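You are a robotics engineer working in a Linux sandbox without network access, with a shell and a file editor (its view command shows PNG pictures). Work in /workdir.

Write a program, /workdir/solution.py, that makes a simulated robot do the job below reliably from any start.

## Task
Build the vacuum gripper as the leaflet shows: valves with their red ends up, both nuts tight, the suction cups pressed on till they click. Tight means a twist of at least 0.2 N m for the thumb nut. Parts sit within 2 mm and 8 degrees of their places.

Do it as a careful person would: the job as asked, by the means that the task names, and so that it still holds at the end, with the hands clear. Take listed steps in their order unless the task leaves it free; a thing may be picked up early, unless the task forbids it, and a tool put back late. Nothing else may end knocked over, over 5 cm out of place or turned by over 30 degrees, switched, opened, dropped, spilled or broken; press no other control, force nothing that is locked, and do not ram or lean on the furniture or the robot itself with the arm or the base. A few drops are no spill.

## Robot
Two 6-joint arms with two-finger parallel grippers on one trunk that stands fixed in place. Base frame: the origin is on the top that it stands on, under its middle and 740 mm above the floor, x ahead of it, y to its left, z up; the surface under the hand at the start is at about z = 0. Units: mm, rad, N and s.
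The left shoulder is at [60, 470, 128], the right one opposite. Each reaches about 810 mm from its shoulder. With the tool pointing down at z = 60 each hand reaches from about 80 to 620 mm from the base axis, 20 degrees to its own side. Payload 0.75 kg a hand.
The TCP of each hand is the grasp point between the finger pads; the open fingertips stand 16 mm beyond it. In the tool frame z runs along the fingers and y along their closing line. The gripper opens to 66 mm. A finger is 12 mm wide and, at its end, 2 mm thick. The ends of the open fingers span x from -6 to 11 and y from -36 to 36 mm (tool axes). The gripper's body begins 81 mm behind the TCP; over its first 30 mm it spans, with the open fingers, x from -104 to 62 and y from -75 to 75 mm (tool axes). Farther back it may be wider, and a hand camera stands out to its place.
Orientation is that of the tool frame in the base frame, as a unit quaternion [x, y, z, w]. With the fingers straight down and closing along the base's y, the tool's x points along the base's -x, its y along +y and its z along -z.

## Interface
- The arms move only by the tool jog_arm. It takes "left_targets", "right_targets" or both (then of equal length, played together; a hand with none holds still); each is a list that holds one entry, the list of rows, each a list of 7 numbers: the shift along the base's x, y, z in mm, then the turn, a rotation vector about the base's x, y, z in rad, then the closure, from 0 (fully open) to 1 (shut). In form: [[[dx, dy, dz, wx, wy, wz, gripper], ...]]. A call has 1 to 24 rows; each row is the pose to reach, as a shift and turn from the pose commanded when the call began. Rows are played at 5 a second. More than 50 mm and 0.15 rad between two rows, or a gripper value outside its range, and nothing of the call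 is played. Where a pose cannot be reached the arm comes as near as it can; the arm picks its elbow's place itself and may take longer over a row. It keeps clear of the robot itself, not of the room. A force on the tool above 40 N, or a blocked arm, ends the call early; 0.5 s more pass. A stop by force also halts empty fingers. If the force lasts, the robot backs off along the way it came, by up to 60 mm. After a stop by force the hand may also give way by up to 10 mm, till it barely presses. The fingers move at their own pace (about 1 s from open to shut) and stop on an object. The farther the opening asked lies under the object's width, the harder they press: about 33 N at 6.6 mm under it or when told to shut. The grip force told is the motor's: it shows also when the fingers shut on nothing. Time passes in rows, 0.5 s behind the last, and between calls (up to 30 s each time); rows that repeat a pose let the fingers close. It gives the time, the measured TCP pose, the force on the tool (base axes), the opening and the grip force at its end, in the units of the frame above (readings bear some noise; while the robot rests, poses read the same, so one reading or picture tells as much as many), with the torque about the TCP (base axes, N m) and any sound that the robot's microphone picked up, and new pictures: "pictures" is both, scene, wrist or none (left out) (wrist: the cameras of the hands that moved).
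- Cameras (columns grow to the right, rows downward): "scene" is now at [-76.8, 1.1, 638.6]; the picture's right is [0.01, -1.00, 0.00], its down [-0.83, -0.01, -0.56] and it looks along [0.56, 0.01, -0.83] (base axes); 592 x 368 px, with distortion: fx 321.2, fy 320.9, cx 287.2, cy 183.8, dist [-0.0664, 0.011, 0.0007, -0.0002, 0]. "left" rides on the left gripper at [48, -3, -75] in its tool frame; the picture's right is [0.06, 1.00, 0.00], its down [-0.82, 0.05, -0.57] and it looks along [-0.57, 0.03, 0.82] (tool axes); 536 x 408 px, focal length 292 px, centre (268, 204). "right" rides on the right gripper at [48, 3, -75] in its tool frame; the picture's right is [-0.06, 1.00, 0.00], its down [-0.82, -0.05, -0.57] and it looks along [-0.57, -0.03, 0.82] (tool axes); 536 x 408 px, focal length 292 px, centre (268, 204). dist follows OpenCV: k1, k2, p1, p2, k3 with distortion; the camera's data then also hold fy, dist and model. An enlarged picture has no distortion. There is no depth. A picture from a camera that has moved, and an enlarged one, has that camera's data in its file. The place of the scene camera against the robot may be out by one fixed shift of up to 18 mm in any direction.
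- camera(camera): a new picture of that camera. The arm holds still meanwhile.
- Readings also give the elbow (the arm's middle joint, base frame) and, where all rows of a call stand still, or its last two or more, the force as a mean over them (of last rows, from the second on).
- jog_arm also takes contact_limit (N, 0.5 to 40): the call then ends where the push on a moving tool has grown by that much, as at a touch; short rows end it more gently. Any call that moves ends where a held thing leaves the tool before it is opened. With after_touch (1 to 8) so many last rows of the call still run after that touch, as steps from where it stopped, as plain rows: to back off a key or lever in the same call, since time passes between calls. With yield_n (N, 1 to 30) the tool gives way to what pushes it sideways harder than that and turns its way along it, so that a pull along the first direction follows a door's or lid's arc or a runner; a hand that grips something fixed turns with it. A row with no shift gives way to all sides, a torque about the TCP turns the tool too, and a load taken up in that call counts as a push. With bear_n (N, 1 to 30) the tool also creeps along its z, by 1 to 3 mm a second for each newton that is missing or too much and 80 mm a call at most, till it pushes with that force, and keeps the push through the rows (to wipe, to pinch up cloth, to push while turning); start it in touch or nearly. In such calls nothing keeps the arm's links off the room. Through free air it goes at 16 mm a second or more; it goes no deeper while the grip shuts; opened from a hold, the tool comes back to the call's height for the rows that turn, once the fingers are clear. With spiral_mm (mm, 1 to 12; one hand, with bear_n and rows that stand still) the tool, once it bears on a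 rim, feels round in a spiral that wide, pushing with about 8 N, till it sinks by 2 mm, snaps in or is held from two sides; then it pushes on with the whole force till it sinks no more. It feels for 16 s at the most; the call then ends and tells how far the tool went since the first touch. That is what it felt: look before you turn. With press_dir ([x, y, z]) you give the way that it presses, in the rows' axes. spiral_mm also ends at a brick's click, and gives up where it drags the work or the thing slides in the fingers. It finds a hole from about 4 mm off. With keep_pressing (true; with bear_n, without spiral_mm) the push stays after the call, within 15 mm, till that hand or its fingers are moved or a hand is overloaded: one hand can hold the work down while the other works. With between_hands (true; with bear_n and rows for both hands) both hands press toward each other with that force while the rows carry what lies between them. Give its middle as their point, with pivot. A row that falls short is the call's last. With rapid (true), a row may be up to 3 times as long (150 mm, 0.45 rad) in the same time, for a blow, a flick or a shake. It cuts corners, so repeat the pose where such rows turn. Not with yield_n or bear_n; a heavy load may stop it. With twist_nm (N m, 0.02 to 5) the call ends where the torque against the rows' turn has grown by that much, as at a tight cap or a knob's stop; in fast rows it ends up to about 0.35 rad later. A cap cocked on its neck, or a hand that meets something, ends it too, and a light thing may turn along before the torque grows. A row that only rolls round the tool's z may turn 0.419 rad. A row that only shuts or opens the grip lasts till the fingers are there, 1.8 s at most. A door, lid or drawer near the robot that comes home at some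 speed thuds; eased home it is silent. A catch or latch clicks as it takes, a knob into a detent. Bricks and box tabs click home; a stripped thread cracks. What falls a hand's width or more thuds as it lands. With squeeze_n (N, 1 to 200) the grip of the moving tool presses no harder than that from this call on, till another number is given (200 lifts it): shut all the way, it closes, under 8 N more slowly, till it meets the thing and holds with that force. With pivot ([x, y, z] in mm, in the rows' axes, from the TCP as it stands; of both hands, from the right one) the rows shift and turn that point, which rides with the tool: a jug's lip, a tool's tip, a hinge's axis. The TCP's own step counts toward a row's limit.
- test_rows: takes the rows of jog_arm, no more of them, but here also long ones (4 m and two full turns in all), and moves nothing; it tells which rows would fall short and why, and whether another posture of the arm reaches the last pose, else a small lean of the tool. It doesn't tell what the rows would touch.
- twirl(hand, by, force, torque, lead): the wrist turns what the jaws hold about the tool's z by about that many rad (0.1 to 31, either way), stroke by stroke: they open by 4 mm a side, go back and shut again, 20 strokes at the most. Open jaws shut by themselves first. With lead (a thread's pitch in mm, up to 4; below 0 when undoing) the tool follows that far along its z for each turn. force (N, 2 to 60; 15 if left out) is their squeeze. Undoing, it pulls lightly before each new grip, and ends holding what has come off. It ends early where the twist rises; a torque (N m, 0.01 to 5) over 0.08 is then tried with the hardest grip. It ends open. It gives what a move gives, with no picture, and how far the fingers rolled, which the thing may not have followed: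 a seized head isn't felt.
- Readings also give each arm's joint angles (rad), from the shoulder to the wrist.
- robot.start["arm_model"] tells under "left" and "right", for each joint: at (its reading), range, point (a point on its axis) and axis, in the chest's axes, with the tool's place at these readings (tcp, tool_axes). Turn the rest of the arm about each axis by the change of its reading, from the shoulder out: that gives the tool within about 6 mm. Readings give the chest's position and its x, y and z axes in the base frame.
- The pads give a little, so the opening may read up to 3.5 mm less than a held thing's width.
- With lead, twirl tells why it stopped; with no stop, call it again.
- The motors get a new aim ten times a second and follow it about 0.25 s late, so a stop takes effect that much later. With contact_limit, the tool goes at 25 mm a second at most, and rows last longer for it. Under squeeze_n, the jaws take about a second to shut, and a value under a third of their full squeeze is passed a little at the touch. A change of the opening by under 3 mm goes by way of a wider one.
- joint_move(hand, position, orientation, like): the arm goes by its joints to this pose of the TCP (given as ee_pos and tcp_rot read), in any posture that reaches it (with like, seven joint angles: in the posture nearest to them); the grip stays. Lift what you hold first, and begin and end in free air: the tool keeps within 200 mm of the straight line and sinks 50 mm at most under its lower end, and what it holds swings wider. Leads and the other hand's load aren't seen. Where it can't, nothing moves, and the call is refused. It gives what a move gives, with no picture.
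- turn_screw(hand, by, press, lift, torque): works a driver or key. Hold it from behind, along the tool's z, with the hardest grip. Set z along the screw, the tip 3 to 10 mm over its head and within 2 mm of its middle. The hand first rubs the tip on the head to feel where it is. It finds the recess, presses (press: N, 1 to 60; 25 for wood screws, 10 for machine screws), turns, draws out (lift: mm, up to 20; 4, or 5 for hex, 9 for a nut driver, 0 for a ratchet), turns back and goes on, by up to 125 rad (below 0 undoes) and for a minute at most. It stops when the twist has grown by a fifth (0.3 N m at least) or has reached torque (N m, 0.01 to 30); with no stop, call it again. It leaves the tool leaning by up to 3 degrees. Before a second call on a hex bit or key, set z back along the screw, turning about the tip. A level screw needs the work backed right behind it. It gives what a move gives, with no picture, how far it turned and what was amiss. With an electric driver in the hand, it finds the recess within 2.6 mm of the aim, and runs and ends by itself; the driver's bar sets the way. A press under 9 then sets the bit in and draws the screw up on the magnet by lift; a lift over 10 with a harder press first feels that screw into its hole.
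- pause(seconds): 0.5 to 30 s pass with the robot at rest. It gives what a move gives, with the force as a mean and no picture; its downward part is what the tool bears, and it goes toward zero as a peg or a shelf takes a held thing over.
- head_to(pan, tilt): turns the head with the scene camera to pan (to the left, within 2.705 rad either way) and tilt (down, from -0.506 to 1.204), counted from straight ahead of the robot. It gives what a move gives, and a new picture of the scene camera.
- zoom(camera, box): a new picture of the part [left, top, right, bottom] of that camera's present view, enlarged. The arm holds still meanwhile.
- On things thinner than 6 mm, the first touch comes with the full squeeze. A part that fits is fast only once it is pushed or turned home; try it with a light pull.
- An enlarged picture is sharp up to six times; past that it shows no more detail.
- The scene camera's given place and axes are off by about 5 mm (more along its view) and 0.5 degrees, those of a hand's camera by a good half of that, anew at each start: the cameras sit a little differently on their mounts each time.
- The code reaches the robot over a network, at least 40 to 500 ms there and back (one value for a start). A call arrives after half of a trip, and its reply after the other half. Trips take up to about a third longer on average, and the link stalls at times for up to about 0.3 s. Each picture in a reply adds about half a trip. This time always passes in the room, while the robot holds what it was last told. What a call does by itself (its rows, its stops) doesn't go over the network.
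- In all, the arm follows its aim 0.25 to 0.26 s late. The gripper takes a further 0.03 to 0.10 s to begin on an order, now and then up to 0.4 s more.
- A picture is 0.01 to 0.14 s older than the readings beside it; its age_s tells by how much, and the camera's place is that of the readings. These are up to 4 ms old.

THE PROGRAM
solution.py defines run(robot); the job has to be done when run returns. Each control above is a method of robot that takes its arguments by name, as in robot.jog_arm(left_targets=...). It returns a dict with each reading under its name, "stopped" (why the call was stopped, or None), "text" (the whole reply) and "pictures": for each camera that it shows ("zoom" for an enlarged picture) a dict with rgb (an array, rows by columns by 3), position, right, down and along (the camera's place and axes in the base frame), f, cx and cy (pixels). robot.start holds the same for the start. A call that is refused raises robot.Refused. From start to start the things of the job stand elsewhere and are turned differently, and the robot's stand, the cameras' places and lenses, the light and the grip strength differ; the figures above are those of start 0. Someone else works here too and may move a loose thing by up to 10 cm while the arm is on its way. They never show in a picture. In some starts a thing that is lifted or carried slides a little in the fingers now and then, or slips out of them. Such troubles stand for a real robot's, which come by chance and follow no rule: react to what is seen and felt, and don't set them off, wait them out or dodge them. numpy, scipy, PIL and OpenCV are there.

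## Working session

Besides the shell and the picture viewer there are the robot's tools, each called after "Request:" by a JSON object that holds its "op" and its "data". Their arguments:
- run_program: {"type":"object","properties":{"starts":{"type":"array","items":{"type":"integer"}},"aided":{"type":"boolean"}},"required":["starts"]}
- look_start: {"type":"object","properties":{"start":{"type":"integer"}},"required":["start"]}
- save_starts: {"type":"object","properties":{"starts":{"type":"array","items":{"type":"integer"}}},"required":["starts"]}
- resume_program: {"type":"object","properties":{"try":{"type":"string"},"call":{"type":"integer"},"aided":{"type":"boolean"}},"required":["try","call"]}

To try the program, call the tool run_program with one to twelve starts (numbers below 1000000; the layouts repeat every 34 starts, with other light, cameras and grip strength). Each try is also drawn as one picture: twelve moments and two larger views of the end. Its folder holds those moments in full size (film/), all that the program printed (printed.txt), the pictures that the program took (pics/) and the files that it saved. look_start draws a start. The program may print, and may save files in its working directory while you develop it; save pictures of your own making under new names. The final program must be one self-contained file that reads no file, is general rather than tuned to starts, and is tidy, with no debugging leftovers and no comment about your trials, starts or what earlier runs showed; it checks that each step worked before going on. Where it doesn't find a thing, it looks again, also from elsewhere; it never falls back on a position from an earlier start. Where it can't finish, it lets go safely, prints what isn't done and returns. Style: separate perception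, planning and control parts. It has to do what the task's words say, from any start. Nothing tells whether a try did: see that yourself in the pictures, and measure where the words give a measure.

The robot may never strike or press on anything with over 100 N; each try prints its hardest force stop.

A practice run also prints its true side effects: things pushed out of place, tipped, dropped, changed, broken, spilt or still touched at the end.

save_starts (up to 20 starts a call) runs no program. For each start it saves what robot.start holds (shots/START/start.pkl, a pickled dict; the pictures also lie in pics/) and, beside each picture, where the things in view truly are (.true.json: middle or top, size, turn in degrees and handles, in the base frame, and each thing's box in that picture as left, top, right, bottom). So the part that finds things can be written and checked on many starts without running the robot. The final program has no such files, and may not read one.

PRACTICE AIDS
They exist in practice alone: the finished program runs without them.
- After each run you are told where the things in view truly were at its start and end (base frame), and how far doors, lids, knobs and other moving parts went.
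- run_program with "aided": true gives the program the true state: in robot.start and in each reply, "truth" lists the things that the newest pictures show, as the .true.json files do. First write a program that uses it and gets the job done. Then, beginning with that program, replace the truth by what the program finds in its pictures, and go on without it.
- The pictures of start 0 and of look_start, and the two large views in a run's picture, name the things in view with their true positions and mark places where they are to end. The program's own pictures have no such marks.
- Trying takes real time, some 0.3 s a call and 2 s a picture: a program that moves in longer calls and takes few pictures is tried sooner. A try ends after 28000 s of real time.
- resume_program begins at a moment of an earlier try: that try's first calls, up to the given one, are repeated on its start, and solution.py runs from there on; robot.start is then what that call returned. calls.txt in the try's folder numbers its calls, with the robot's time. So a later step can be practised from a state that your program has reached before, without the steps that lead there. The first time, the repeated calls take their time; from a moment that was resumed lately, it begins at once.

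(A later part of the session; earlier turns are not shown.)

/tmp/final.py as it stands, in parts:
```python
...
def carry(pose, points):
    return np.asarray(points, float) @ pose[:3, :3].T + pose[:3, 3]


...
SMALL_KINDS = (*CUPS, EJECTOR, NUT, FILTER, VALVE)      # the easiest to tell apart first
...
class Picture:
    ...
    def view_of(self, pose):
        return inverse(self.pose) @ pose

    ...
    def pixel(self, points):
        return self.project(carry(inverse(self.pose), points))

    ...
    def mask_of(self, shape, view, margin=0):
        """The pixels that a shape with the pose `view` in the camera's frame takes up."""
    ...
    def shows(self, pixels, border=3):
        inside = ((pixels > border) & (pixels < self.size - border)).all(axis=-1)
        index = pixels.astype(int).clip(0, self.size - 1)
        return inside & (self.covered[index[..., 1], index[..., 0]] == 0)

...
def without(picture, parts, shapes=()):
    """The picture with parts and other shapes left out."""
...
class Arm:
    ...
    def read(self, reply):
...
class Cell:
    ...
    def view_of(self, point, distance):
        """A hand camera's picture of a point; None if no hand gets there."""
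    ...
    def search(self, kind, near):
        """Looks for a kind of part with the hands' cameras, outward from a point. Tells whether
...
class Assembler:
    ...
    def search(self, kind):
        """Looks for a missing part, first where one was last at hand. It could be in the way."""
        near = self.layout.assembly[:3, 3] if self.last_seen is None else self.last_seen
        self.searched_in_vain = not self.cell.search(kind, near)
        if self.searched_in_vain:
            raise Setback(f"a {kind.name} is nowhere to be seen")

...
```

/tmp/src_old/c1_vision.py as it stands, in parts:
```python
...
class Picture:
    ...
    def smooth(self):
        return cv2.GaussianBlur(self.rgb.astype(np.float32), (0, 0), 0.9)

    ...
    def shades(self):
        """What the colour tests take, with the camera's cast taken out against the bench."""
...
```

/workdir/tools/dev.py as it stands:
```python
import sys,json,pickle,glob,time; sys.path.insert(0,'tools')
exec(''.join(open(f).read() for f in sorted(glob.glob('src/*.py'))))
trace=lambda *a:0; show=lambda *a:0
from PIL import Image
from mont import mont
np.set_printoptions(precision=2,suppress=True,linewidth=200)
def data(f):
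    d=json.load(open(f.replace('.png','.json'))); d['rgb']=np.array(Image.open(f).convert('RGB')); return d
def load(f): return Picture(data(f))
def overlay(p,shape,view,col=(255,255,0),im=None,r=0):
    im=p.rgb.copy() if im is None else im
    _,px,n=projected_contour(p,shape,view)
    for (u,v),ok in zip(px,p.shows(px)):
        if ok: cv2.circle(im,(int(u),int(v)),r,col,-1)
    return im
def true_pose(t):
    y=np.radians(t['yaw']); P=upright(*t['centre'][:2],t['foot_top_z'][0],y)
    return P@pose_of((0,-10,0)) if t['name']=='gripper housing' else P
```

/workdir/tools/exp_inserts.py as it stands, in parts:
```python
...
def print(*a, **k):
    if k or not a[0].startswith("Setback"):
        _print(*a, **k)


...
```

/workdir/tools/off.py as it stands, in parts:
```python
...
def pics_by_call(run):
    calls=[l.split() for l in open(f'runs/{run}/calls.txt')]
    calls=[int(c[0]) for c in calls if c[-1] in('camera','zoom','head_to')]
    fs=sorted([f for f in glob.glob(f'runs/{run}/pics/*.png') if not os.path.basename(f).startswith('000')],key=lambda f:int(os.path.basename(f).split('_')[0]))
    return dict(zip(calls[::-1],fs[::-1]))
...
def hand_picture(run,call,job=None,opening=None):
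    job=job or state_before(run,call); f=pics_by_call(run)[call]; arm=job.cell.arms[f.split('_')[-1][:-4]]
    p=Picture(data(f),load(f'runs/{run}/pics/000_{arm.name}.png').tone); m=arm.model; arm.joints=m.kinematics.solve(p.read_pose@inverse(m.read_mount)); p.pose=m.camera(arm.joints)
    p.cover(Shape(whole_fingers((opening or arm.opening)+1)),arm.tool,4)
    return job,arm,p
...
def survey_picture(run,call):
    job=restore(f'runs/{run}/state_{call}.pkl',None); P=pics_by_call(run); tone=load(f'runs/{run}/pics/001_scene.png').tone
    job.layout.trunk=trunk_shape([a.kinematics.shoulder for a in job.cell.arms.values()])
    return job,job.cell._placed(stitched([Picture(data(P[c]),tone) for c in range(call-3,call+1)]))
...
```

View /workdir/v/a.png

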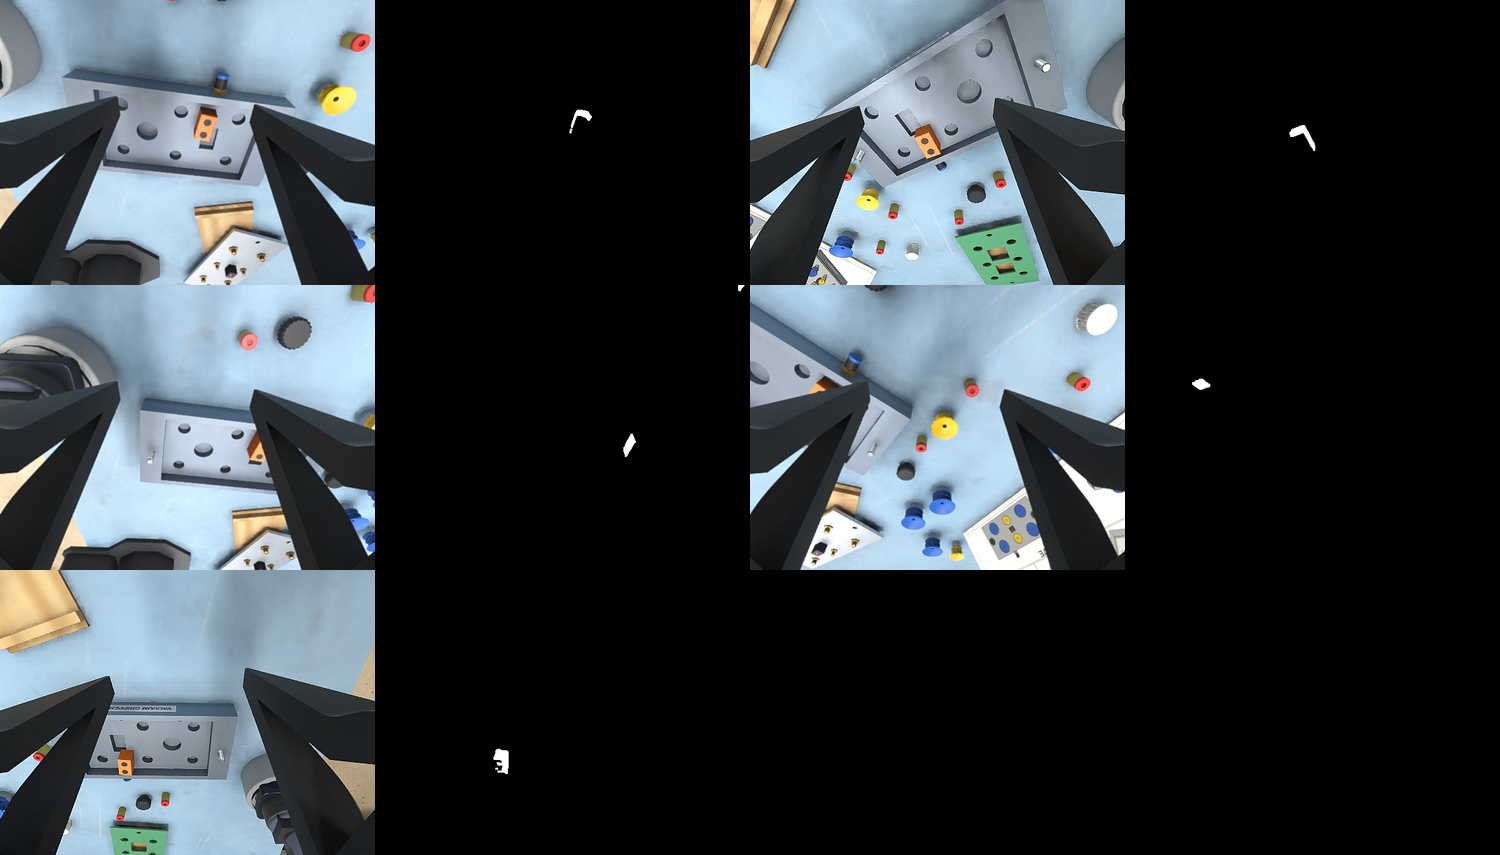

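```bash
cd /workdir; ls shots | tr '\n' ' '; echo; cat tools/surv.py; sed -n 300,416p src/e_control.py
```

```text
0 1 10 11 12 13 14 15 16 17 18 19 2 3 4 5 6 7 8 9 
exec(open('/workdir/tools/off.py').read())
import re,collections
OUT=[]; trace=lambda *a:OUT.append(a); ims=[]; t0=time.time(); lows=collections.defaultdict(list)
for d in sorted(glob.glob(sys.argv[1])):
    run=os.path.basename(d); seen=set()
    calls=[int(re.search(r'#(\d+)',l)[1]) for l in open(d+'/log.txt') if ' survey ' in l]
    for call in calls:
        if not os.path.exists(f'{d}/state_{call}.pkl'): continue
        try: job,p=survey_picture(run,call)
        except Exception as e: print(run,call,'skip',repr(e)[:40]); continue
        c=job.cell; L=job.layout; c.mistaken=[]
        key=(len(L.filled),tuple(sorted(tuple((q.middle[:2]/40).round()) for q in L.loose)))
        if key in seen: continue
        seen.add(key)
        c.overview=lambda:p; t1=time.time()
        try: c.survey()
        except Setback as e: print(run,call,e); continue
        want=collections.Counter(s.kind.name for s in L.open_seats())-collections.Counter(a.load.part.kind.name for a in c.arms.values() if a.load)
        miss=want-collections.Counter(q.kind.name for q in L.loose)
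        odd=[q for q in L.loose if q.is_astray or q.score<0.6]
        for q in L.loose:
            if q not in odd: lows[q.kind.name].append(q.score)
        if miss or odd: print(run[4:],call,'missing',dict(miss),'%.1fs'%(time.time()-t1),*['| %d %s %s %d %.2f'%(len(ims)+i,q.kind.name,q.middle.round().astype(int),57.3*lean_of(q.pose),q.score) for i,q in enumerate(odd)])
        for q in odd:
            m=p.pixel(q.middle).astype(int).clip(0,p.size-1); h=32 if q.kind in SMALL_KINDS else 128
            im=overlay(p,q.kind.shape,p.view_of(q.pose))
            im=cv2.resize(np.pad(im,((h,h),(h,h),(0,0)))[m[1]:m[1]+2*h,m[0]:m[0]+2*h],(160,160),interpolation=cv2.INTER_CUBIC)
            cv2.putText(im,str(len(ims)),(2,14),0,0.5,(255,255,255)); ims.append(im)
        SHOWN.clear()
print({k:(len(v),round(min(v),2),round(float(np.median(v)),2)) for k,v in lows.items()})
mont(ims,sys.argv[2],11,1.0); print(time.time()-t0)
    def _calibrate_arms(self):
        layout, shots = self.layout, []
        middle = carry(layout.assembly, (0, 0, RIM_LEVEL))
        for arm in self.arms.values():
            outward = middle - arm.kinematics.shoulder
            for yaw, tilt, distance in self.CALIBRATION_VIEWS:
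                pose = tool_down(middle, np.arctan2(outward[1], outward[0]) + yaw, tilt)
                self.travel(arm, pose @ pose_of((0, 0, -distance)))
                shots.append((arm, arm.joints, arm.look()))
        for extent in (60, 15):
            sightings = []
            for arm, joints, picture in shots:
                picture.pose = arm.model.camera(joints)
                fit = find_near(picture, HOUSING, layout.assembly, extent)
                if is_sure(fit, 150):
                    sightings.append((arm.model, joints, fit))
            layout.assembly = calibrate(list(self.models.values()), sightings, layout.assembly)
        for arm in self.arms.values():
            spots = [find_fingers(picture, arm.model, FULL_OPENING)
                     for owner, _, picture in shots if owner is arm]
            spots = [spot for spot in spots if spot is not None]
            if not spots or sum(model is arm.model for model, _, _ in sightings) < 4:
                raise Setback(f"the {arm.name} hand's camera doesn't see clearly")
            arm.model.fingers_at = np.median(spots, axis=0)
            trace("errors", len(sightings), arm.model.errors * arm.model.LIKELY * np.r_[[57] * 6, [1e3] * 4, 1, 1, 1, [57] * 3], arm.model.finger_shift)

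    # ---- finding things

    def survey(self):
        """Takes stock of the bench with the scene camera."""
        layout = self.layout
        picture = self.calibrate() if self.scene_correction is None else self.overview()
        layout.furniture, layout.loose = find_furniture(picture), []
        self._take_stock(picture, (GASKET, PLATE))
        self._find_assembly(without(picture, layout.loose + layout.exposed))
        layout.stands = find_stands(without(picture, layout.built + layout.loose, layout.furniture))
        self._take_stock(picture, SMALL_KINDS)
        trace("survey", " ".join("%s%s%d" % (p.kind.name[:3], "" if p.rest == "upright" else "(" + p.rest + ")", 100 * p.score) for p in layout.loose), len(layout.stands), len(layout.furniture))
        show("survey", picture, *[(p.kind.shape, picture.view_of(p.pose)) for p in layout.loose + layout.built])

    def _take_stock(self, picture, kinds):
        layout = self.layout
        carried = [arm.load.part.kind for arm in self.arms.values() if arm.load]
        for kind in kinds:
            count = len(layout.open_seats(kind)) - carried.count(kind)
            found = find_parts(picture, kind, layout) if count else []
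            least = CLEAR if kind is layout.due else 0.62
            if kind in SMALL_KINDS and sum(part.score > least for part in found) < count:
                found = find_parts(picture, kind, layout, raised=True)
            layout.loose += self._credible(found)[:count]

    def _credible(self, parts):
        """The sightings, which count less for each time that a close look hasn't borne them out."""
        for part in parts:
            part.score -= 0.2 * sum(map(part.is_near, self.mistaken))
        return best_first(part for part in parts if part.score > 0.4)

    def _find_assembly(self, picture):
        layout, top = self.layout, self.layout.top
        if any(length((part.pose - layout.assembly)[:2, 3]) < 90 for part in layout.loose):
            return
        fit = find_near(picture, top.kind, layout.assembly @ top.pose, 15)
        if not is_sure(fit):
            fit = find_anywhere(picture, top.kind, top.pose[2, 3])
        if not is_sure(fit):
            raise Setback("the assembly isn't in view")
        pose = levelled(picture.pose @ fit.view)
        if top.kind is not HOUSING and pose[:3, 0] @ layout.assembly[:3, 0] < 0:
            pose = pose @ upright(0, 0, 0, np.pi)
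        layout.assembly = pose

    def locate_assembly(self, picture, point):
        """Brings the assembly's pose up to date. Gives how far the picture shows a point on it
        to be from where it was expected."""
        layout, top = self.layout, self.layout.top
        picture = without(picture, layout.exposed)
        expected = layout.assembly @ top.pose
        pose, fit = fit_part(picture, top.kind, expected, (2, 2, 2, 0.008, 0.008, 0.012), 9)
        if fit.share < 0.8:
            other = find_near(picture, top.kind, expected, 15, spread=(4, 4, 2, 0.008, 0.008, 0.03))
            if other.matched > fit.matched:
                pose, fit = picture.pose @ other.view, other
        shift = carry(pose @ inverse(expected), point) - point
        trace("   assembly", shift, round(57 * wrap(yaw_of(pose) - yaw_of(expected)), 2), fit.matched, fit.visible)
        show("assembly", picture, (top.kind.shape, fit.view))
        if fit.share < 0.55:
            raise Setback("the assembly isn't where it was")
        turn = turn_about(point, wrap(yaw_of(pose) - yaw_of(expected)) * UP)
        layout.assembly = shifted(turn @ layout.assembly, shift * (1, 1, 0))
        return shift

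    def inspect(self, part, picture):
        """Brings the pose of a loose part up to date from a hand camera's picture."""
        layout = self.layout
        layout.loose.remove(part)
        found = picture and find_again(picture, part, layout)
        if not found:
            self.mistaken.append(part)
            raise Setback(f"the {part.kind.name} isn't where it was seen")
        layout.loose.append(found)
        return found

    def search(self, kind, near):
        """Looks for a kind of part with the hands' cameras, outward from a point. Tells whether
        it has found one."""
        spots = [(x, y, 0) for x in (130, 320, 480) for y in (-400, -200, 0, 200, 400)]
        spots += [(610, y, 0) for y in (-330, 330)]
        spots.sort(key=lambda spot: length(spot - near))
        for spot in [near * (1, 1, 0), self.layout.assembly[:3, 3]] + spots:
            picture = self.view_of(spot, 150.0)
            found = find_parts(picture, kind, self.layout, raised=True) if picture else []
            found = [part for part in self._credible(found) if part.score > 0.55]
            if found:
                self.layout.loose.append(found[0])
                return True
        self.mistaken = []
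        return False
```

```bash
cd /workdir; cat > /tmp/fill.py <<'E'
import glob,re,collections,numpy as np
D=collections.defaultdict(list)
for f in sorted(glob.glob('runs/03[0-2]*/log.txt')+glob.glob('runs/029*/log.txt')):
    kind=None
    for l in open(f):
        m=re.search(r'FETCH (.*?) (left|right) .* (upright|lying|upside down)',l)
        if m: kind=(m[1],m[3])
        if 'survey' in l or 'SETBACK' in l: kind=None
        m=re.search(r'#(\d+)\s+refined .* lean (\d+) (\d+) (\d+) \[(.*?)\] (\S+)',l)
        if m and kind and kind[1]=='upright':
            t=[float(x) for x in m[5].split()]
            D[kind[0]].append((t[1],t[0],t[2],float(m[6]),f.split('/')[1],m[1])); kind=None
for k,v in D.items():
    v.sort(); a=np.array([x[:4] for x in v])
    print(k,len(v),'fill pct',np.percentile(a[:,0],[1,5,25,50]).round(2),'score pct',np.percentile(a[:,3],[1,5,25,50]).round(2))
    for x in v[:4]: print('    ',x)
E
python /tmp/fill.py
```

```text
ejector 54 fill pct [0.86 0.88 0.96 0.97] score pct [0.84 0.86 0.91 0.94]
     (0.84, 0.97, 0.1, 0.85, '029_start17', '37')
     (0.87, 0.93, 0.04, 0.88, '029_start2', '52')
     (0.87, 0.93, 0.05, 0.87, '031_start68', '35')
     (0.88, 0.97, 0.1, 0.86, '029_start5', '35')
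filter 57 fill pct [0.42 0.61 0.86 0.95] score pct [0.62 0.82 0.88 0.95]
     (0.41, 1.0, 0.0, 0.88, '031_start71', '91')
     (0.43, 0.99, 0.0, 0.87, '031_start47', '89')
     (0.54, 0.49, 0.0, 0.43, '029_start2', '70')
     (0.63, 1.0, 0.0, 0.88, '031_start70', '89')
valve 254 fill pct [0.82 0.88 0.9  0.91] score pct [0.72 0.77 0.8  0.82]
     (0.0, 0.0, 0.29, -0.2, '029_start5', '95')
     (0.46, 0.24, 0.28, 0.13, '032_start80', '260')
     (0.81, 0.75, 0.0, 0.78, '031_start49', '169')
     (0.83, 0.75, 0.0, 0.78, '031_start52', '238')
thumb nut 99 fill pct [-0.09  0.    0.94  0.96] score pct [0.04 0.09 0.97 0.98]
     (-0.1, 0.24, 0.0, 0.12, '032_start83', '487')
     (-0.09, 0.09, 0.0, 0.02, '032_start80', '561')
     (-0.07, 0.12, 0.0, 0.04, '032_start80', '568')
     (-0.01, 0.11, 0.0, 0.06, '032_start80', '554')
large cup 214 fill pct [0.99 0.99 1.   1.  ] score pct [0.92 0.97 0.98 1.  ]
     (0.84, 0.86, 0.0, 0.85, '029_start13', '604')
     (0.99, 0.9, 0.0, 0.94, '029_start12', '459')
     (0.99, 0.95, 0.0, 0.96, '030_start37', '156')
     (0.99, 0.95, 0.0, 0.97, '029_start13', '720')
small cup 101 fill pct [0.96 0.97 0.98 0.99] score pct [0.92 0.94 0.97 0.99]
     (0.94, 0.94, 0.0, 0.94, '030_start39', '341')
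     (0.96, 0.96, 0.0, 0.96, '030_start36', '912')
     (0.96, 0.97, 0.0, 0.96, '030_start36', '890')
     (0.97, 1.0, 0.0, 0.99, '030_start36', '845')
```

```bash
cd /workdir; cat > tools/colours.py <<'E'
exec(open('/workdir/tools/off.py').read())
import re,collections,pickle
trace=lambda *a:None
S=collections.defaultdict(list)
def add(name,p,mask,run):
    m=(mask>0)&(p.covered==0)
    if m.sum()<10: return
    a=np.c_[p.shades[0][m],p.shades[1][m],p.shades[2][m],p.smooth[m]]
    S[name].append((run,a[::max(1,len(a)//400)].astype(np.float32)))
for d in sorted(glob.glob('runs/03[0-2]*')+glob.glob('runs/029*')):
    run=os.path.basename(d)
    call=[int(re.search(r'#(\d+)',l)[1]) for l in open(d+'/log.txt') if ' survey ' in l][0]
    try: job,p=survey_picture(run,call)
    except Exception as e: print(run,'skip',repr(e)[:50]); continue
    L=job.layout; P=pics_by_call(run)
    pics=[p]
    for c in sorted(P):
        if c<call-4 and re.search('left|right',os.path.basename(P[c])):
            arm=job.cell.arms[P[c].split('_')[-1][:-4]]; arm.opening=66
            try: pics.append(hand_picture(run,c,job,66)[2])
            except Exception as e: pass
    for q in pics:
        for part in L.loose:
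            if part.kind in SMALL_KINDS and part.score>0.7:
                top=part.kind.shape.corners; top=top[top[:,2]>part.kind.height-1.6]*(0.7,0.7,1)
                px=q.pixel(carry(part.pose,top))
                if q.view_of(part.pose)[2,3]<50 or not q.shows(px).all(): continue
                m=np.zeros_like(q.covered); cv2.fillConvexPoly(m,cv2.convexHull(px.astype(np.int32)),1)
                add(part.kind.name,q,m,run+('s' if q is p else 'h'))
    w=without(p,L.loose+L.built)
    for st in L.stands: add('wood',w,cv2.erode(p.mask_of(st,p.view_of(np.eye(4))),np.ones((7,7))),run)
pickle.dump(dict(S),open('/tmp/col.pkl','wb'))
print({k:len(v) for k,v in S.items()})
E
time python tools/colours.py
```

```text
{'large cup': 487, 'small cup': 247, 'thumb nut': 290, 'filter': 129, 'valve': 919, 'wood': 37, 'ejector': 119}
real	0m25.118s
user	0m22.637s
sys	0m0.655s
```

```bash
cd /workdir; for s in 72 73 74 75 76 78 79 80 83 85 86; do echo "== $s: $(grep -c DROPPED runs/032_start$s/log.txt) drops, end $(tail -1 runs/032_start$s/log.txt | cut -c1-30)"; grep SETBACK runs/032_start$s/log.txt | cut -c1-60 | awk '{$1="";$2="";$3=""; print}' | sed 's/\[.*//' | sort | uniq -c; done
```

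```text
== 72: 3 drops, end 1267.5 #1071 END [] cpu 54.31
      3    t 
      2    the thumb nut isn't in its place 
== 73: 2 drops, end 1019.9 #696 END [] cpu 60.75
      2    t 
== 74: 6 drops, end 1289.5 #890 END [] cpu 109.74
      6    t 
      1    the fingers don't get hold of the valve
      1    the left arm was stopped: stopped in row
== 75: 3 drops, end 1298.0 #777 END [] cpu 61.33
      3    t 
      1    the fingers don't get hold of the ejector
== 76: 4 drops, end 1206.9 #817 END [] cpu 62.43
      4    t 
== 78: 4 drops, end 1382.8 #949 END [] cpu 119.85
      4    t 
      1    the fingers don't get hold of the large
      3    the fingers don't get hold of the valve
      1    the valve isn't where it was seen 
== 79: 5 drops, end 1339.9 #922 END [] cpu 80.83
      5    t 
== 80: 3 drops, end 1117.6 #790 END [] cpu 66.76
      3    t 
      5    the thumb nut isn't where it was seen 
      1    the valve isn't where it was seen 
== 83: 3 drops, end 1077.7 #737 END [] cpu 149.94
      3    t 
      2    the thumb nut isn't where it was seen 
== 85: 5 drops, end 1541.0 #1048 END [] cpu 188.59
      2    no hand can take the valve where it is 
      5    t 
      8    the fingers don't get hold of the valve
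== 86: 4 drops, end  962.3 #713 END [] cpu 53.95
      4    t 
```

```bash
cd /workdir; cat > /tmp/c2.py <<'E'
import pickle,numpy as np,cv2
S=pickle.load(open('/tmp/col.pkl','rb'))
im=np.full((900,1400,3),255,np.uint8)
col={'ejector':(255,120,0),'valve':(200,0,0),'small cup':(190,190,0),'large cup':(0,0,255),'wood':(120,70,20),'filter':(0,200,200),'thumb nut':(0,0,0)}
def xy(r,b): return int(600+r*500),int(350-b*300)
for k,v in S.items():
    for run,a in v:
        if k=='wood':
            for q in a[::10]: cv2.circle(im,xy(*q[:2]),1,col[k],-1)
            continue
        if k in('ejector','valve'): a=a[a[:,3]>=np.percentile(a[:,3],50)]
        m=np.median(a,0); cv2.circle(im,xy(*m[:2]),4 if m[3:].max()>245 else 2,col[k],1 if m[3:].max()>245 else -1)
for t in np.arange(-1.2,1.6,0.2):
    cv2.line(im,xy(t,-2),xy(t,2),(220,220,220)); cv2.putText(im,'%.1f'%t,(xy(t,0)[0],15),0,0.45,(0,0,0))
    cv2.line(im,xy(-2,-t),xy(2,-t),(220,220,220)); cv2.putText(im,'%.1f'%-t,(2,xy(0,-t)[1]),0,0.45,(0,0,0))
cv2.imwrite('/workdir/v/a.png',im[...,::-1])
w=np.concatenate([a for r,a in S['wood']]); print('wood red pct',np.percentile(w[:,3],[50,90,99,100]),'v',np.percentile(w[:,2],[50,90,99,100]))
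n=sorted((float(np.median(a[:,2])),r) for r,a in S['thumb nut']); print(n[-8:])
E
python /tmp/c2.py; grep -n -B12 -A6 "isn't in its place" runs/032_start72/log.txt | cut -c1-170 | grep -v -E "forth|back|pull" | head -50
```

```text
wood red pct [157.89990997 197.91539001 236.50022141 253.25813293] v [-0.06206417  0.06048307  0.11998194  0.1666522 ]
[(-0.8269972801208496, '032_start77s'), (-0.8239383697509766, '030_start41h'), (-0.8212909698486328, '029_start10h'), (-0.7581830024719238, '029_start5h'), (-0.7263069152832031, '029_start8h'), (-0.713047981262207, '032_start73h'), (-0.6674232482910156, '030_start39h'), (-0.5273122787475586, '032_start76h')]
365- 724.4 #578    [jog_arm] stopped in row 1 (left hand): the held thing left the tool; the commanded pose is now the measured one stopped in row 1 (left hand): the held
366- 724.4 #578    tighten [ 0.    0.09  0.09  0.03  0.06  0.13  0.15 -0.03  0.01  0.  ] 0.02
367- 727.6 #582    in seat [-1.06 -1.29  0.27  0.09 -0.07 -0.01] 35 103
368- 729.8 #584    in seat [-1.64 -0.6  -0.06  0.04 -0.12 -0.  ] 47 103
369- 729.8 #584    seated False ('thumb nut', [6.3, -15.9, 0.0], 0)
370: 729.8 #584 SETBACK the thumb nut isn't in its place []
371- 733.5 #589    stand [193.27  95.71] [174.83 245.57   0.69] 271 336
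372- 733.5 #589    stand [188.71  93.35] [ 304.29 -302.44   -0.6 ] 280 337
373- 733.5 #589    stand [129.26 135.9 ] [259.17 694.22   0.14] 62 197
374- 733.5 #589 survey lar98 lar97 lar96 lar95 sma89 sma86 thu94 thu74 3 4
375- 738.7 #591    refined [ 3.42 -1.64 -3.01] lean 0 103 103 [1.   0.96 0.  ] 0.98
376- 738.7 #591 FETCH thumb nut right tilt 0 27 7.0 upright [308. -12.  54.] seat [-105.    0.]
--
444- 811.4 #676    tighten [ 0.    0.18  0.19  0.12  0.06  0.14  0.17  0.23  0.24  0.23  0.12  0.18  0.19  0.25  0.02  0.07 -0.  ] 0.05
445- 814.9 #680    in seat [ 2.15  1.11  0.31 -0.12  0.2  -0.  ] 17 103
446- 820.3 #682    in seat [-2.14  5.85  1.69 -0.43 -0.18 -0.  ] 103 103
447- 820.3 #682    seated False ('thumb nut', [-0.3, 5.9, 0.0], 0)
448: 820.3 #682 SETBACK the thumb nut isn't in its place []
449- 824.2 #687    stand [193.27  95.7 ] [174.8  245.63   0.68] 263 336
450- 824.2 #687    stand [188.71  93.35] [ 304.3  -302.44   -0.61] 282 337
451- 824.2 #687    stand [122.68 117.46] [286.2  682.81   0.02] 31 291
452- 824.2 #687 survey lar97 lar97 lar96 lar95 sma89 sma86 thu94 thu80 3 4
453- 829.0 #689    refined [ 4.18 -1.91 -2.97] lean 0 103 103 [1.   0.97 0.  ] 0.99
454- 829.0 #689 FETCH thumb nut right tilt 0 27 7.0 upright [307.  -6.  54.] seat [-105.    0.]
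```

View /workdir/v/a.png

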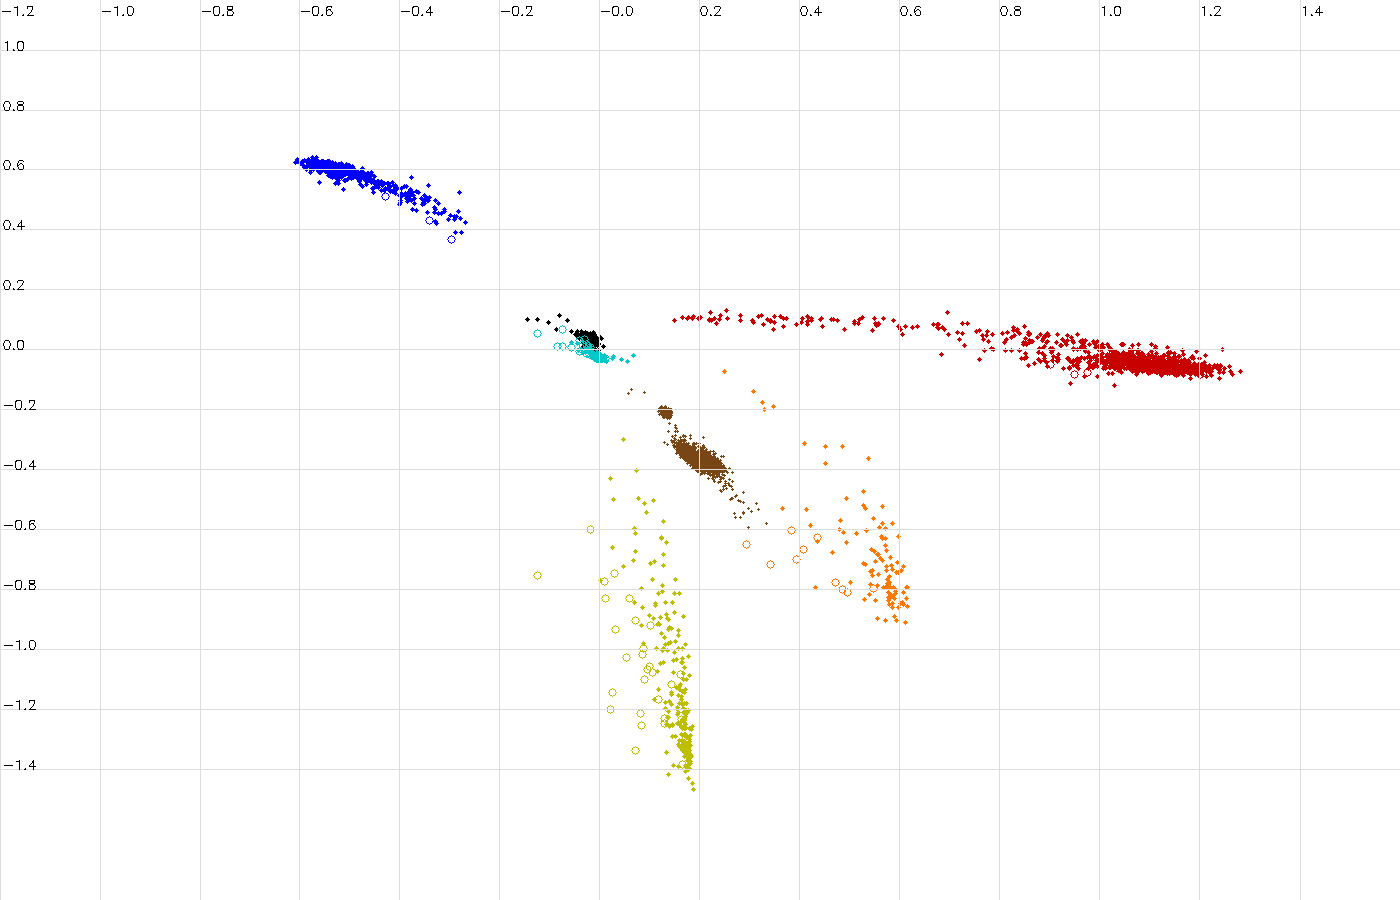

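```bash
cd /workdir; grep -n -E "nut set|tighten|seated .*nut|assembly|SETBACK|FETCH thumb|DELIVER thumb" runs/032_start72/log.txt | awk -F: '$1>290' | cut -c1-200 | head -50; sed -n 340,368p runs/032_start72/log.txt | cut -c1-150;  sed -n 420,446p runs/032_start72/log.txt | cut -c1-150
```

```text
295: 577.3 #471 DELIVER thumb nut bench [290. 125.   0.] lean 0 tool 24 1
300: 587.1 #479 FETCH thumb nut left tilt 0 27 7.0 upright [290. 125.  10.] seat [-105.    0.]
308: 604.9 #491 DELIVER thumb nut seat [306.   4.  39.] lean 0 tool 0 1
310: 611.9 #494    assembly [-1.08  0.22  0.57] 0.06 67 72
313: 615.0 #497    nut set [-1.04 -0.79  6.77] [-1.1, -0.6, 9.3] -2.4 2.4
344: 700.4 #549    tighten [0.   0.18 0.22 0.29 0.31 0.21 0.24 0.1  0.14 0.2  0.24 0.07 0.11] 0.02
355: 712.3 #563    tighten [ 0.    0.27  0.23  0.1   0.12  0.11  0.23  0.06  0.07  0.06 -0.05] 0.02
366: 724.4 #578    tighten [ 0.    0.09  0.09  0.03  0.06  0.13  0.15 -0.03  0.01  0.  ] 0.02
369: 729.8 #584    seated False ('thumb nut', [6.3, -15.9, 0.0], 0)
370: 729.8 #584 SETBACK the thumb nut isn't in its place []
376: 738.7 #591 FETCH thumb nut right tilt 0 27 7.0 upright [308. -12.  54.] seat [-105.    0.]
404: 775.4 #631    tighten [0.   0.19 0.21 0.16 0.05 0.11 0.23 0.32 0.28 0.25 0.2  0.12 0.07 0.09 0.24 0.36 0.22] 0.05
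427: 795.6 #656    tighten [0.   0.16 0.12 0.09 0.02 0.21 0.35 0.23 0.19 0.14 0.11 0.06 0.11 0.26 0.32 0.23 0.19 0.12 0.08 0.02 0.18 0.23 0.28] 0.05
444: 811.4 #676    tighten [ 0.    0.18  0.19  0.12  0.06  0.14  0.17  0.23  0.24  0.23  0.12  0.18  0.19  0.25  0.02  0.07 -0.  ] 0.05
447: 820.3 #682    seated False ('thumb nut', [-0.3, 5.9, 0.0], 0)
448: 820.3 #682 SETBACK the thumb nut isn't in its place []
454: 829.0 #689 FETCH thumb nut right tilt 0 27 7.0 upright [307.  -6.  54.] seat [-105.    0.]
482: 862.9 #725    tighten [ 0.    0.14  0.17  0.05 -0.05  0.19  0.18  0.36  0.26  0.22  0.19  0.15  0.11  0.2   0.31  0.26  0.24] 0.05
497: 878.9 #745    tighten [0.   0.14 0.07 0.03 0.13 0.29 0.2  0.28 0.18 0.2  0.14 0.08 0.18 0.29 0.18] 0.05
514: 896.9 #767    tighten [0.   0.19 0.17 0.14 0.02 0.14 0.23 0.34 0.29 0.24 0.17 0.15 0.05 0.16 0.28 0.22 0.22] 0.05
516: 899.8 #771    seated True ('thumb nut', [-0.4, -3.6, 0.0], 0)
517: 899.8 #771 FETCH thumb nut right tilt 0 27 7.0 upright [ 495. -212.   10.] seat [105.   0.]
525: 917.7 #783 DELIVER thumb nut seat [100.  17.  39.] lean 0 tool 0 1
527: 924.5 #786    assembly [-1.12 -0.07  0.52] -0.71 72 76
530: 927.6 #789    nut set [ 0.95 -0.44  7.14] [0.4, -3.9, 7.6] 0.4 2.4
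587:1058.1 #886    tighten [0.   0.21 0.21 0.14 0.12 0.11 0.03 0.12 0.28 0.32 0.3  0.25 0.18 0.15 0.1  0.08 0.2  0.29 0.28] 0.03
600:1073.5 #902    tighten [0.   0.14 0.21 0.29 0.26 0.22 0.03 0.05 0.11 0.15 0.14 0.03 0.11] 0.03
613:1088.0 #918    tighten [ 0.   -0.01  0.16  0.34  0.27  0.19  0.13  0.12  0.05  0.05  0.2   0.31  0.25] 0.03
615:1090.9 #922    seated True ('thumb nut', [0.6, -0.6, 0.0], 0)
626:1109.1 #935    assembly [-0.44 -0.02 -0.35] -0.0 59 71
644:1137.9 #959    assembly [ 0.43 -0.29  0.2 ] -0.0 79 87
663:1166.2 #985    assembly [-1.03 -0.09  0.18] -0.17 104 107
681:1191.0 #1010    assembly [ 0.67 -0.22  0.37] 0.04 106 108
700:1222.3 #1035    assembly [-0.27  0.17  0.32] 0.05 45 49
719:1255.7 #1062    assembly [ 0.05 -0.08  0.48] -0.05 107 110
 698.1 #546       pull [-4.31 -1.27  1.66] -1.400 0.21 24.8 [-2.2, -0.6, -1.0]
 698.9 #547       pull [-4.88 -1.4   1.56] -1.332 0.26 24.8 [-2.1, 0.2, -0.1]
 699.6 #548       pull [-6.04 -1.8   1.53] -1.243 0.09 23.8 [-2.7, 0.6, -0.2]
 700.4 #549       pull [-6.66 -1.7   1.89] -1.178 0.13 22.8 [-2.6, 0.0, -0.4]
 700.4 #549    tighten [0.   0.18 0.22 0.29 0.31 0.21 0.24 0.1  0.14 0.2  0.24 0.07 0.11] 0.02
 705.2 #554       pull [ 0.61  0.07 -0.3 ] -1.131 0.28 26.4 [-1.2, 0.9, -2.6]
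 706.0 #555       pull [-0.31 -0.29 -0.19] -1.059 0.24 26.4 [0.7, -2.1, 0.2]
 706.7 #556       pull [-1.07 -0.33 -0.16] -0.972 0.12 26.1 [-0.5, -1.3, 0.1]
 707.5 #557       pull [-1.71 -0.26 -0.13] -0.904 0.14 25.7 [-1.8, -1.3, 0.1]
 708.3 #558       pull [-2.26 -0.44 -0.09] -0.838 0.12 25.7 [-0.8, 0.7, 0.0]
 709.0 #559       pull [-2.89 -0.28 -0.23] -0.775 0.24 25.7 [-0.9, -1.8, 0.4]
 709.8 #560       pull [-3.77 -0.34 -0.22] -0.682 0.08 24.4 [-1.8, 2.0, -0.4]
 710.8 #561       pull [-3.87 -0.61 -0.19] -0.620 0.09 23.4 [-2.7, 0.6, 0.0]
 711.5 #562       pull [-3.96 -0.61  0.06] -0.548 0.08 22.8 [-0.5, -1.7, -0.1]
 712.3 #563       pull [-4.29 -0.6   0.01] -0.471 -0.03 22.4 [-1.5, -0.2, 0.4]
 712.3 #563    tighten [ 0.    0.27  0.23  0.1   0.12  0.11  0.23  0.06  0.07  0.06 -0.05] 0.02
 717.4 #569       pull [-2.23 -0.98  0.02] -0.403 0.1 23.8 [-0.9, 0.3, -1.1]
 718.1 #570       pull [-2.56  0.03 -0.24] -0.339 0.11 22.8 [1.4, -4.9, -1.0]
 718.9 #571       pull [-2.53  0.77 -0.11] -0.260 0.05 21.8 [0.9, -3.2, 1.2]
 719.8 #572       pull [-2.45  1.71 -0.07] -0.192 0.07 20.8 [-1.8, 0.6, -0.4]
 720.6 #573       pull [-2.29  1.79 -0.08] -0.131 0.14 20.1 [-0.9, 2.0, -0.6]
 721.3 #574       pull [-2.    1.96 -0.09] -0.072 0.17 19.1 [-0.3, 0.7, 0.0]
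 722.1 #575       pull [-0.79  3.32  0.21] 0.026 -0.02 17.2 [-4.5, 5.5, 0.6]
 722.9 #576       pull [-0.37  3.45  0.29] 0.086 0.02 15.8 [-0.4, 1.1, 0.3]
 723.6 #577       pull [0.08 2.77 2.36] 0.171 0.02 0.0 [-0.1, 0.4, 0.8]
 724.4 #578    [jog_arm] stopped in row 1 (left hand): the held thing left the tool; the commanded pose is now the measured one stopped in row 1 (left
 724.4 #578    tighten [ 0.    0.09  0.09  0.03  0.06  0.13  0.15 -0.03  0.01  0.  ] 0.02
 727.6 #582    in seat [-1.06 -1.29  0.27  0.09 -0.07 -0.01] 35 103
 729.8 #584    in seat [-1.64 -0.6  -0.06  0.04 -0.12 -0.  ] 47 103
 791.0 #650       pull [ 2.16  1.95 -1.71] 0.290 0.24 26.7 [1.2, 0.6, 1.8]
 791.7 #651       pull [ 2.48  1.7  -1.81] 0.365 0.17 26.7 [1.6, -0.4, 2.2]
 792.5 #652       pull [ 3.25  1.8  -2.14] 0.436 0.13 26.4 [2.6, 2.7, 3.4]
 793.3 #653       pull [ 3.6   1.56 -2.22] 0.518 0.07 26.1 [3.8, 2.4, 3.1]
 794.1 #654       pull [ 3.32  0.89 -2.2 ] 0.567 0.23 26.1 [0.0, -2.5, 0.7]
 794.8 #655       pull [ 4.06  0.89 -2.42] 0.628 0.28 26.1 [3.5, 2.9, 6.9]
 795.6 #656       pull [ 4.92  0.79 -2.38] 0.696 0.33 26.1 [2.3, -1.1, -0.5]
 795.6 #656    tighten [0.   0.16 0.12 0.09 0.02 0.21 0.35 0.23 0.19 0.14 0.11 0.06 0.11 0.26 0.32 0.23 0.19 0.12 0.08 0.02 0.18 0.23 0.28] 0.05
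 799.8 #661       pull [ 1.78 -0.38  0.78] 0.771 0.23 26.1 [-3.1, -5.8, 2.0]
 800.6 #662       pull [ 2.72 -0.3   0.88] 0.846 0.24 26.1 [-2.3, -5.4, -0.1]
 801.4 #663       pull [ 3.18 -0.5   1.03] 0.922 0.17 26.1 [0.2, -3.6, 0.9]
 802.2 #664       pull [ 4.3  -0.78  0.91] 0.997 0.11 25.7 [-1.8, -7.2, 1.0]
 802.9 #665       pull [ 4.6  -1.23  1.02] 1.070 0.19 25.7 [-2.1, -7.2, 1.3]
 803.7 #666       pull [ 4.78 -1.52  1.04] 1.126 0.22 25.7 [-0.7, -4.3, 0.3]
 804.5 #667       pull [ 5.69 -1.94  1.13] 1.187 0.28 25.7 [0.0, -3.9, 7.0]
 805.2 #668       pull [ 6.73 -2.71  1.08] 1.260 0.29 25.7 [-0.2, -5.7, 5.6]
 806.0 #669       pull [ 7.5  -3.43  1.12] 1.332 0.28 26.1 [-1.5, -7.3, 5.2]
 806.7 #670       pull [ 8.73 -4.2   1.11] 1.417 0.17 25.7 [-1.4, -7.8, 3.3]
 807.5 #671       pull [ 9.25 -4.5   0.97] 1.482 0.23 25.4 [0.4, -5.6, 7.6]
 808.3 #672       pull [ 9.94 -5.08  1.18] 1.546 0.24 25.1 [-1.4, -9.6, 2.6]
 809.0 #673       pull [10.54 -5.52  1.15] 1.609 0.3 25.1 [-1.4, -8.8, 3.6]
 809.8 #674       pull [12.09 -6.65  1.27] 1.712 0.07 22.1 [1.0, -8.2, 3.9]
 810.7 #675       pull [12.16 -7.5   0.88] 1.772 0.12 21.1 [-0.6, -8.7, 5.5]
 811.4 #676       pull [15.76 -8.77  1.18] 1.857 0.05 0.0 [0.3, -5.9, 2.3]
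 811.4 #676    tighten [ 0.    0.18  0.19  0.12  0.06  0.14  0.17  0.23  0.24  0.23  0.12  0.18  0.19  0.25  0.02  0.07 -0.  ] 0.05
 814.9 #680    in seat [ 2.15  1.11  0.31 -0.12  0.2  -0.  ] 17 103
 820.3 #682    in seat [-2.14  5.85  1.69 -0.43 -0.18 -0.  ] 103 103
```

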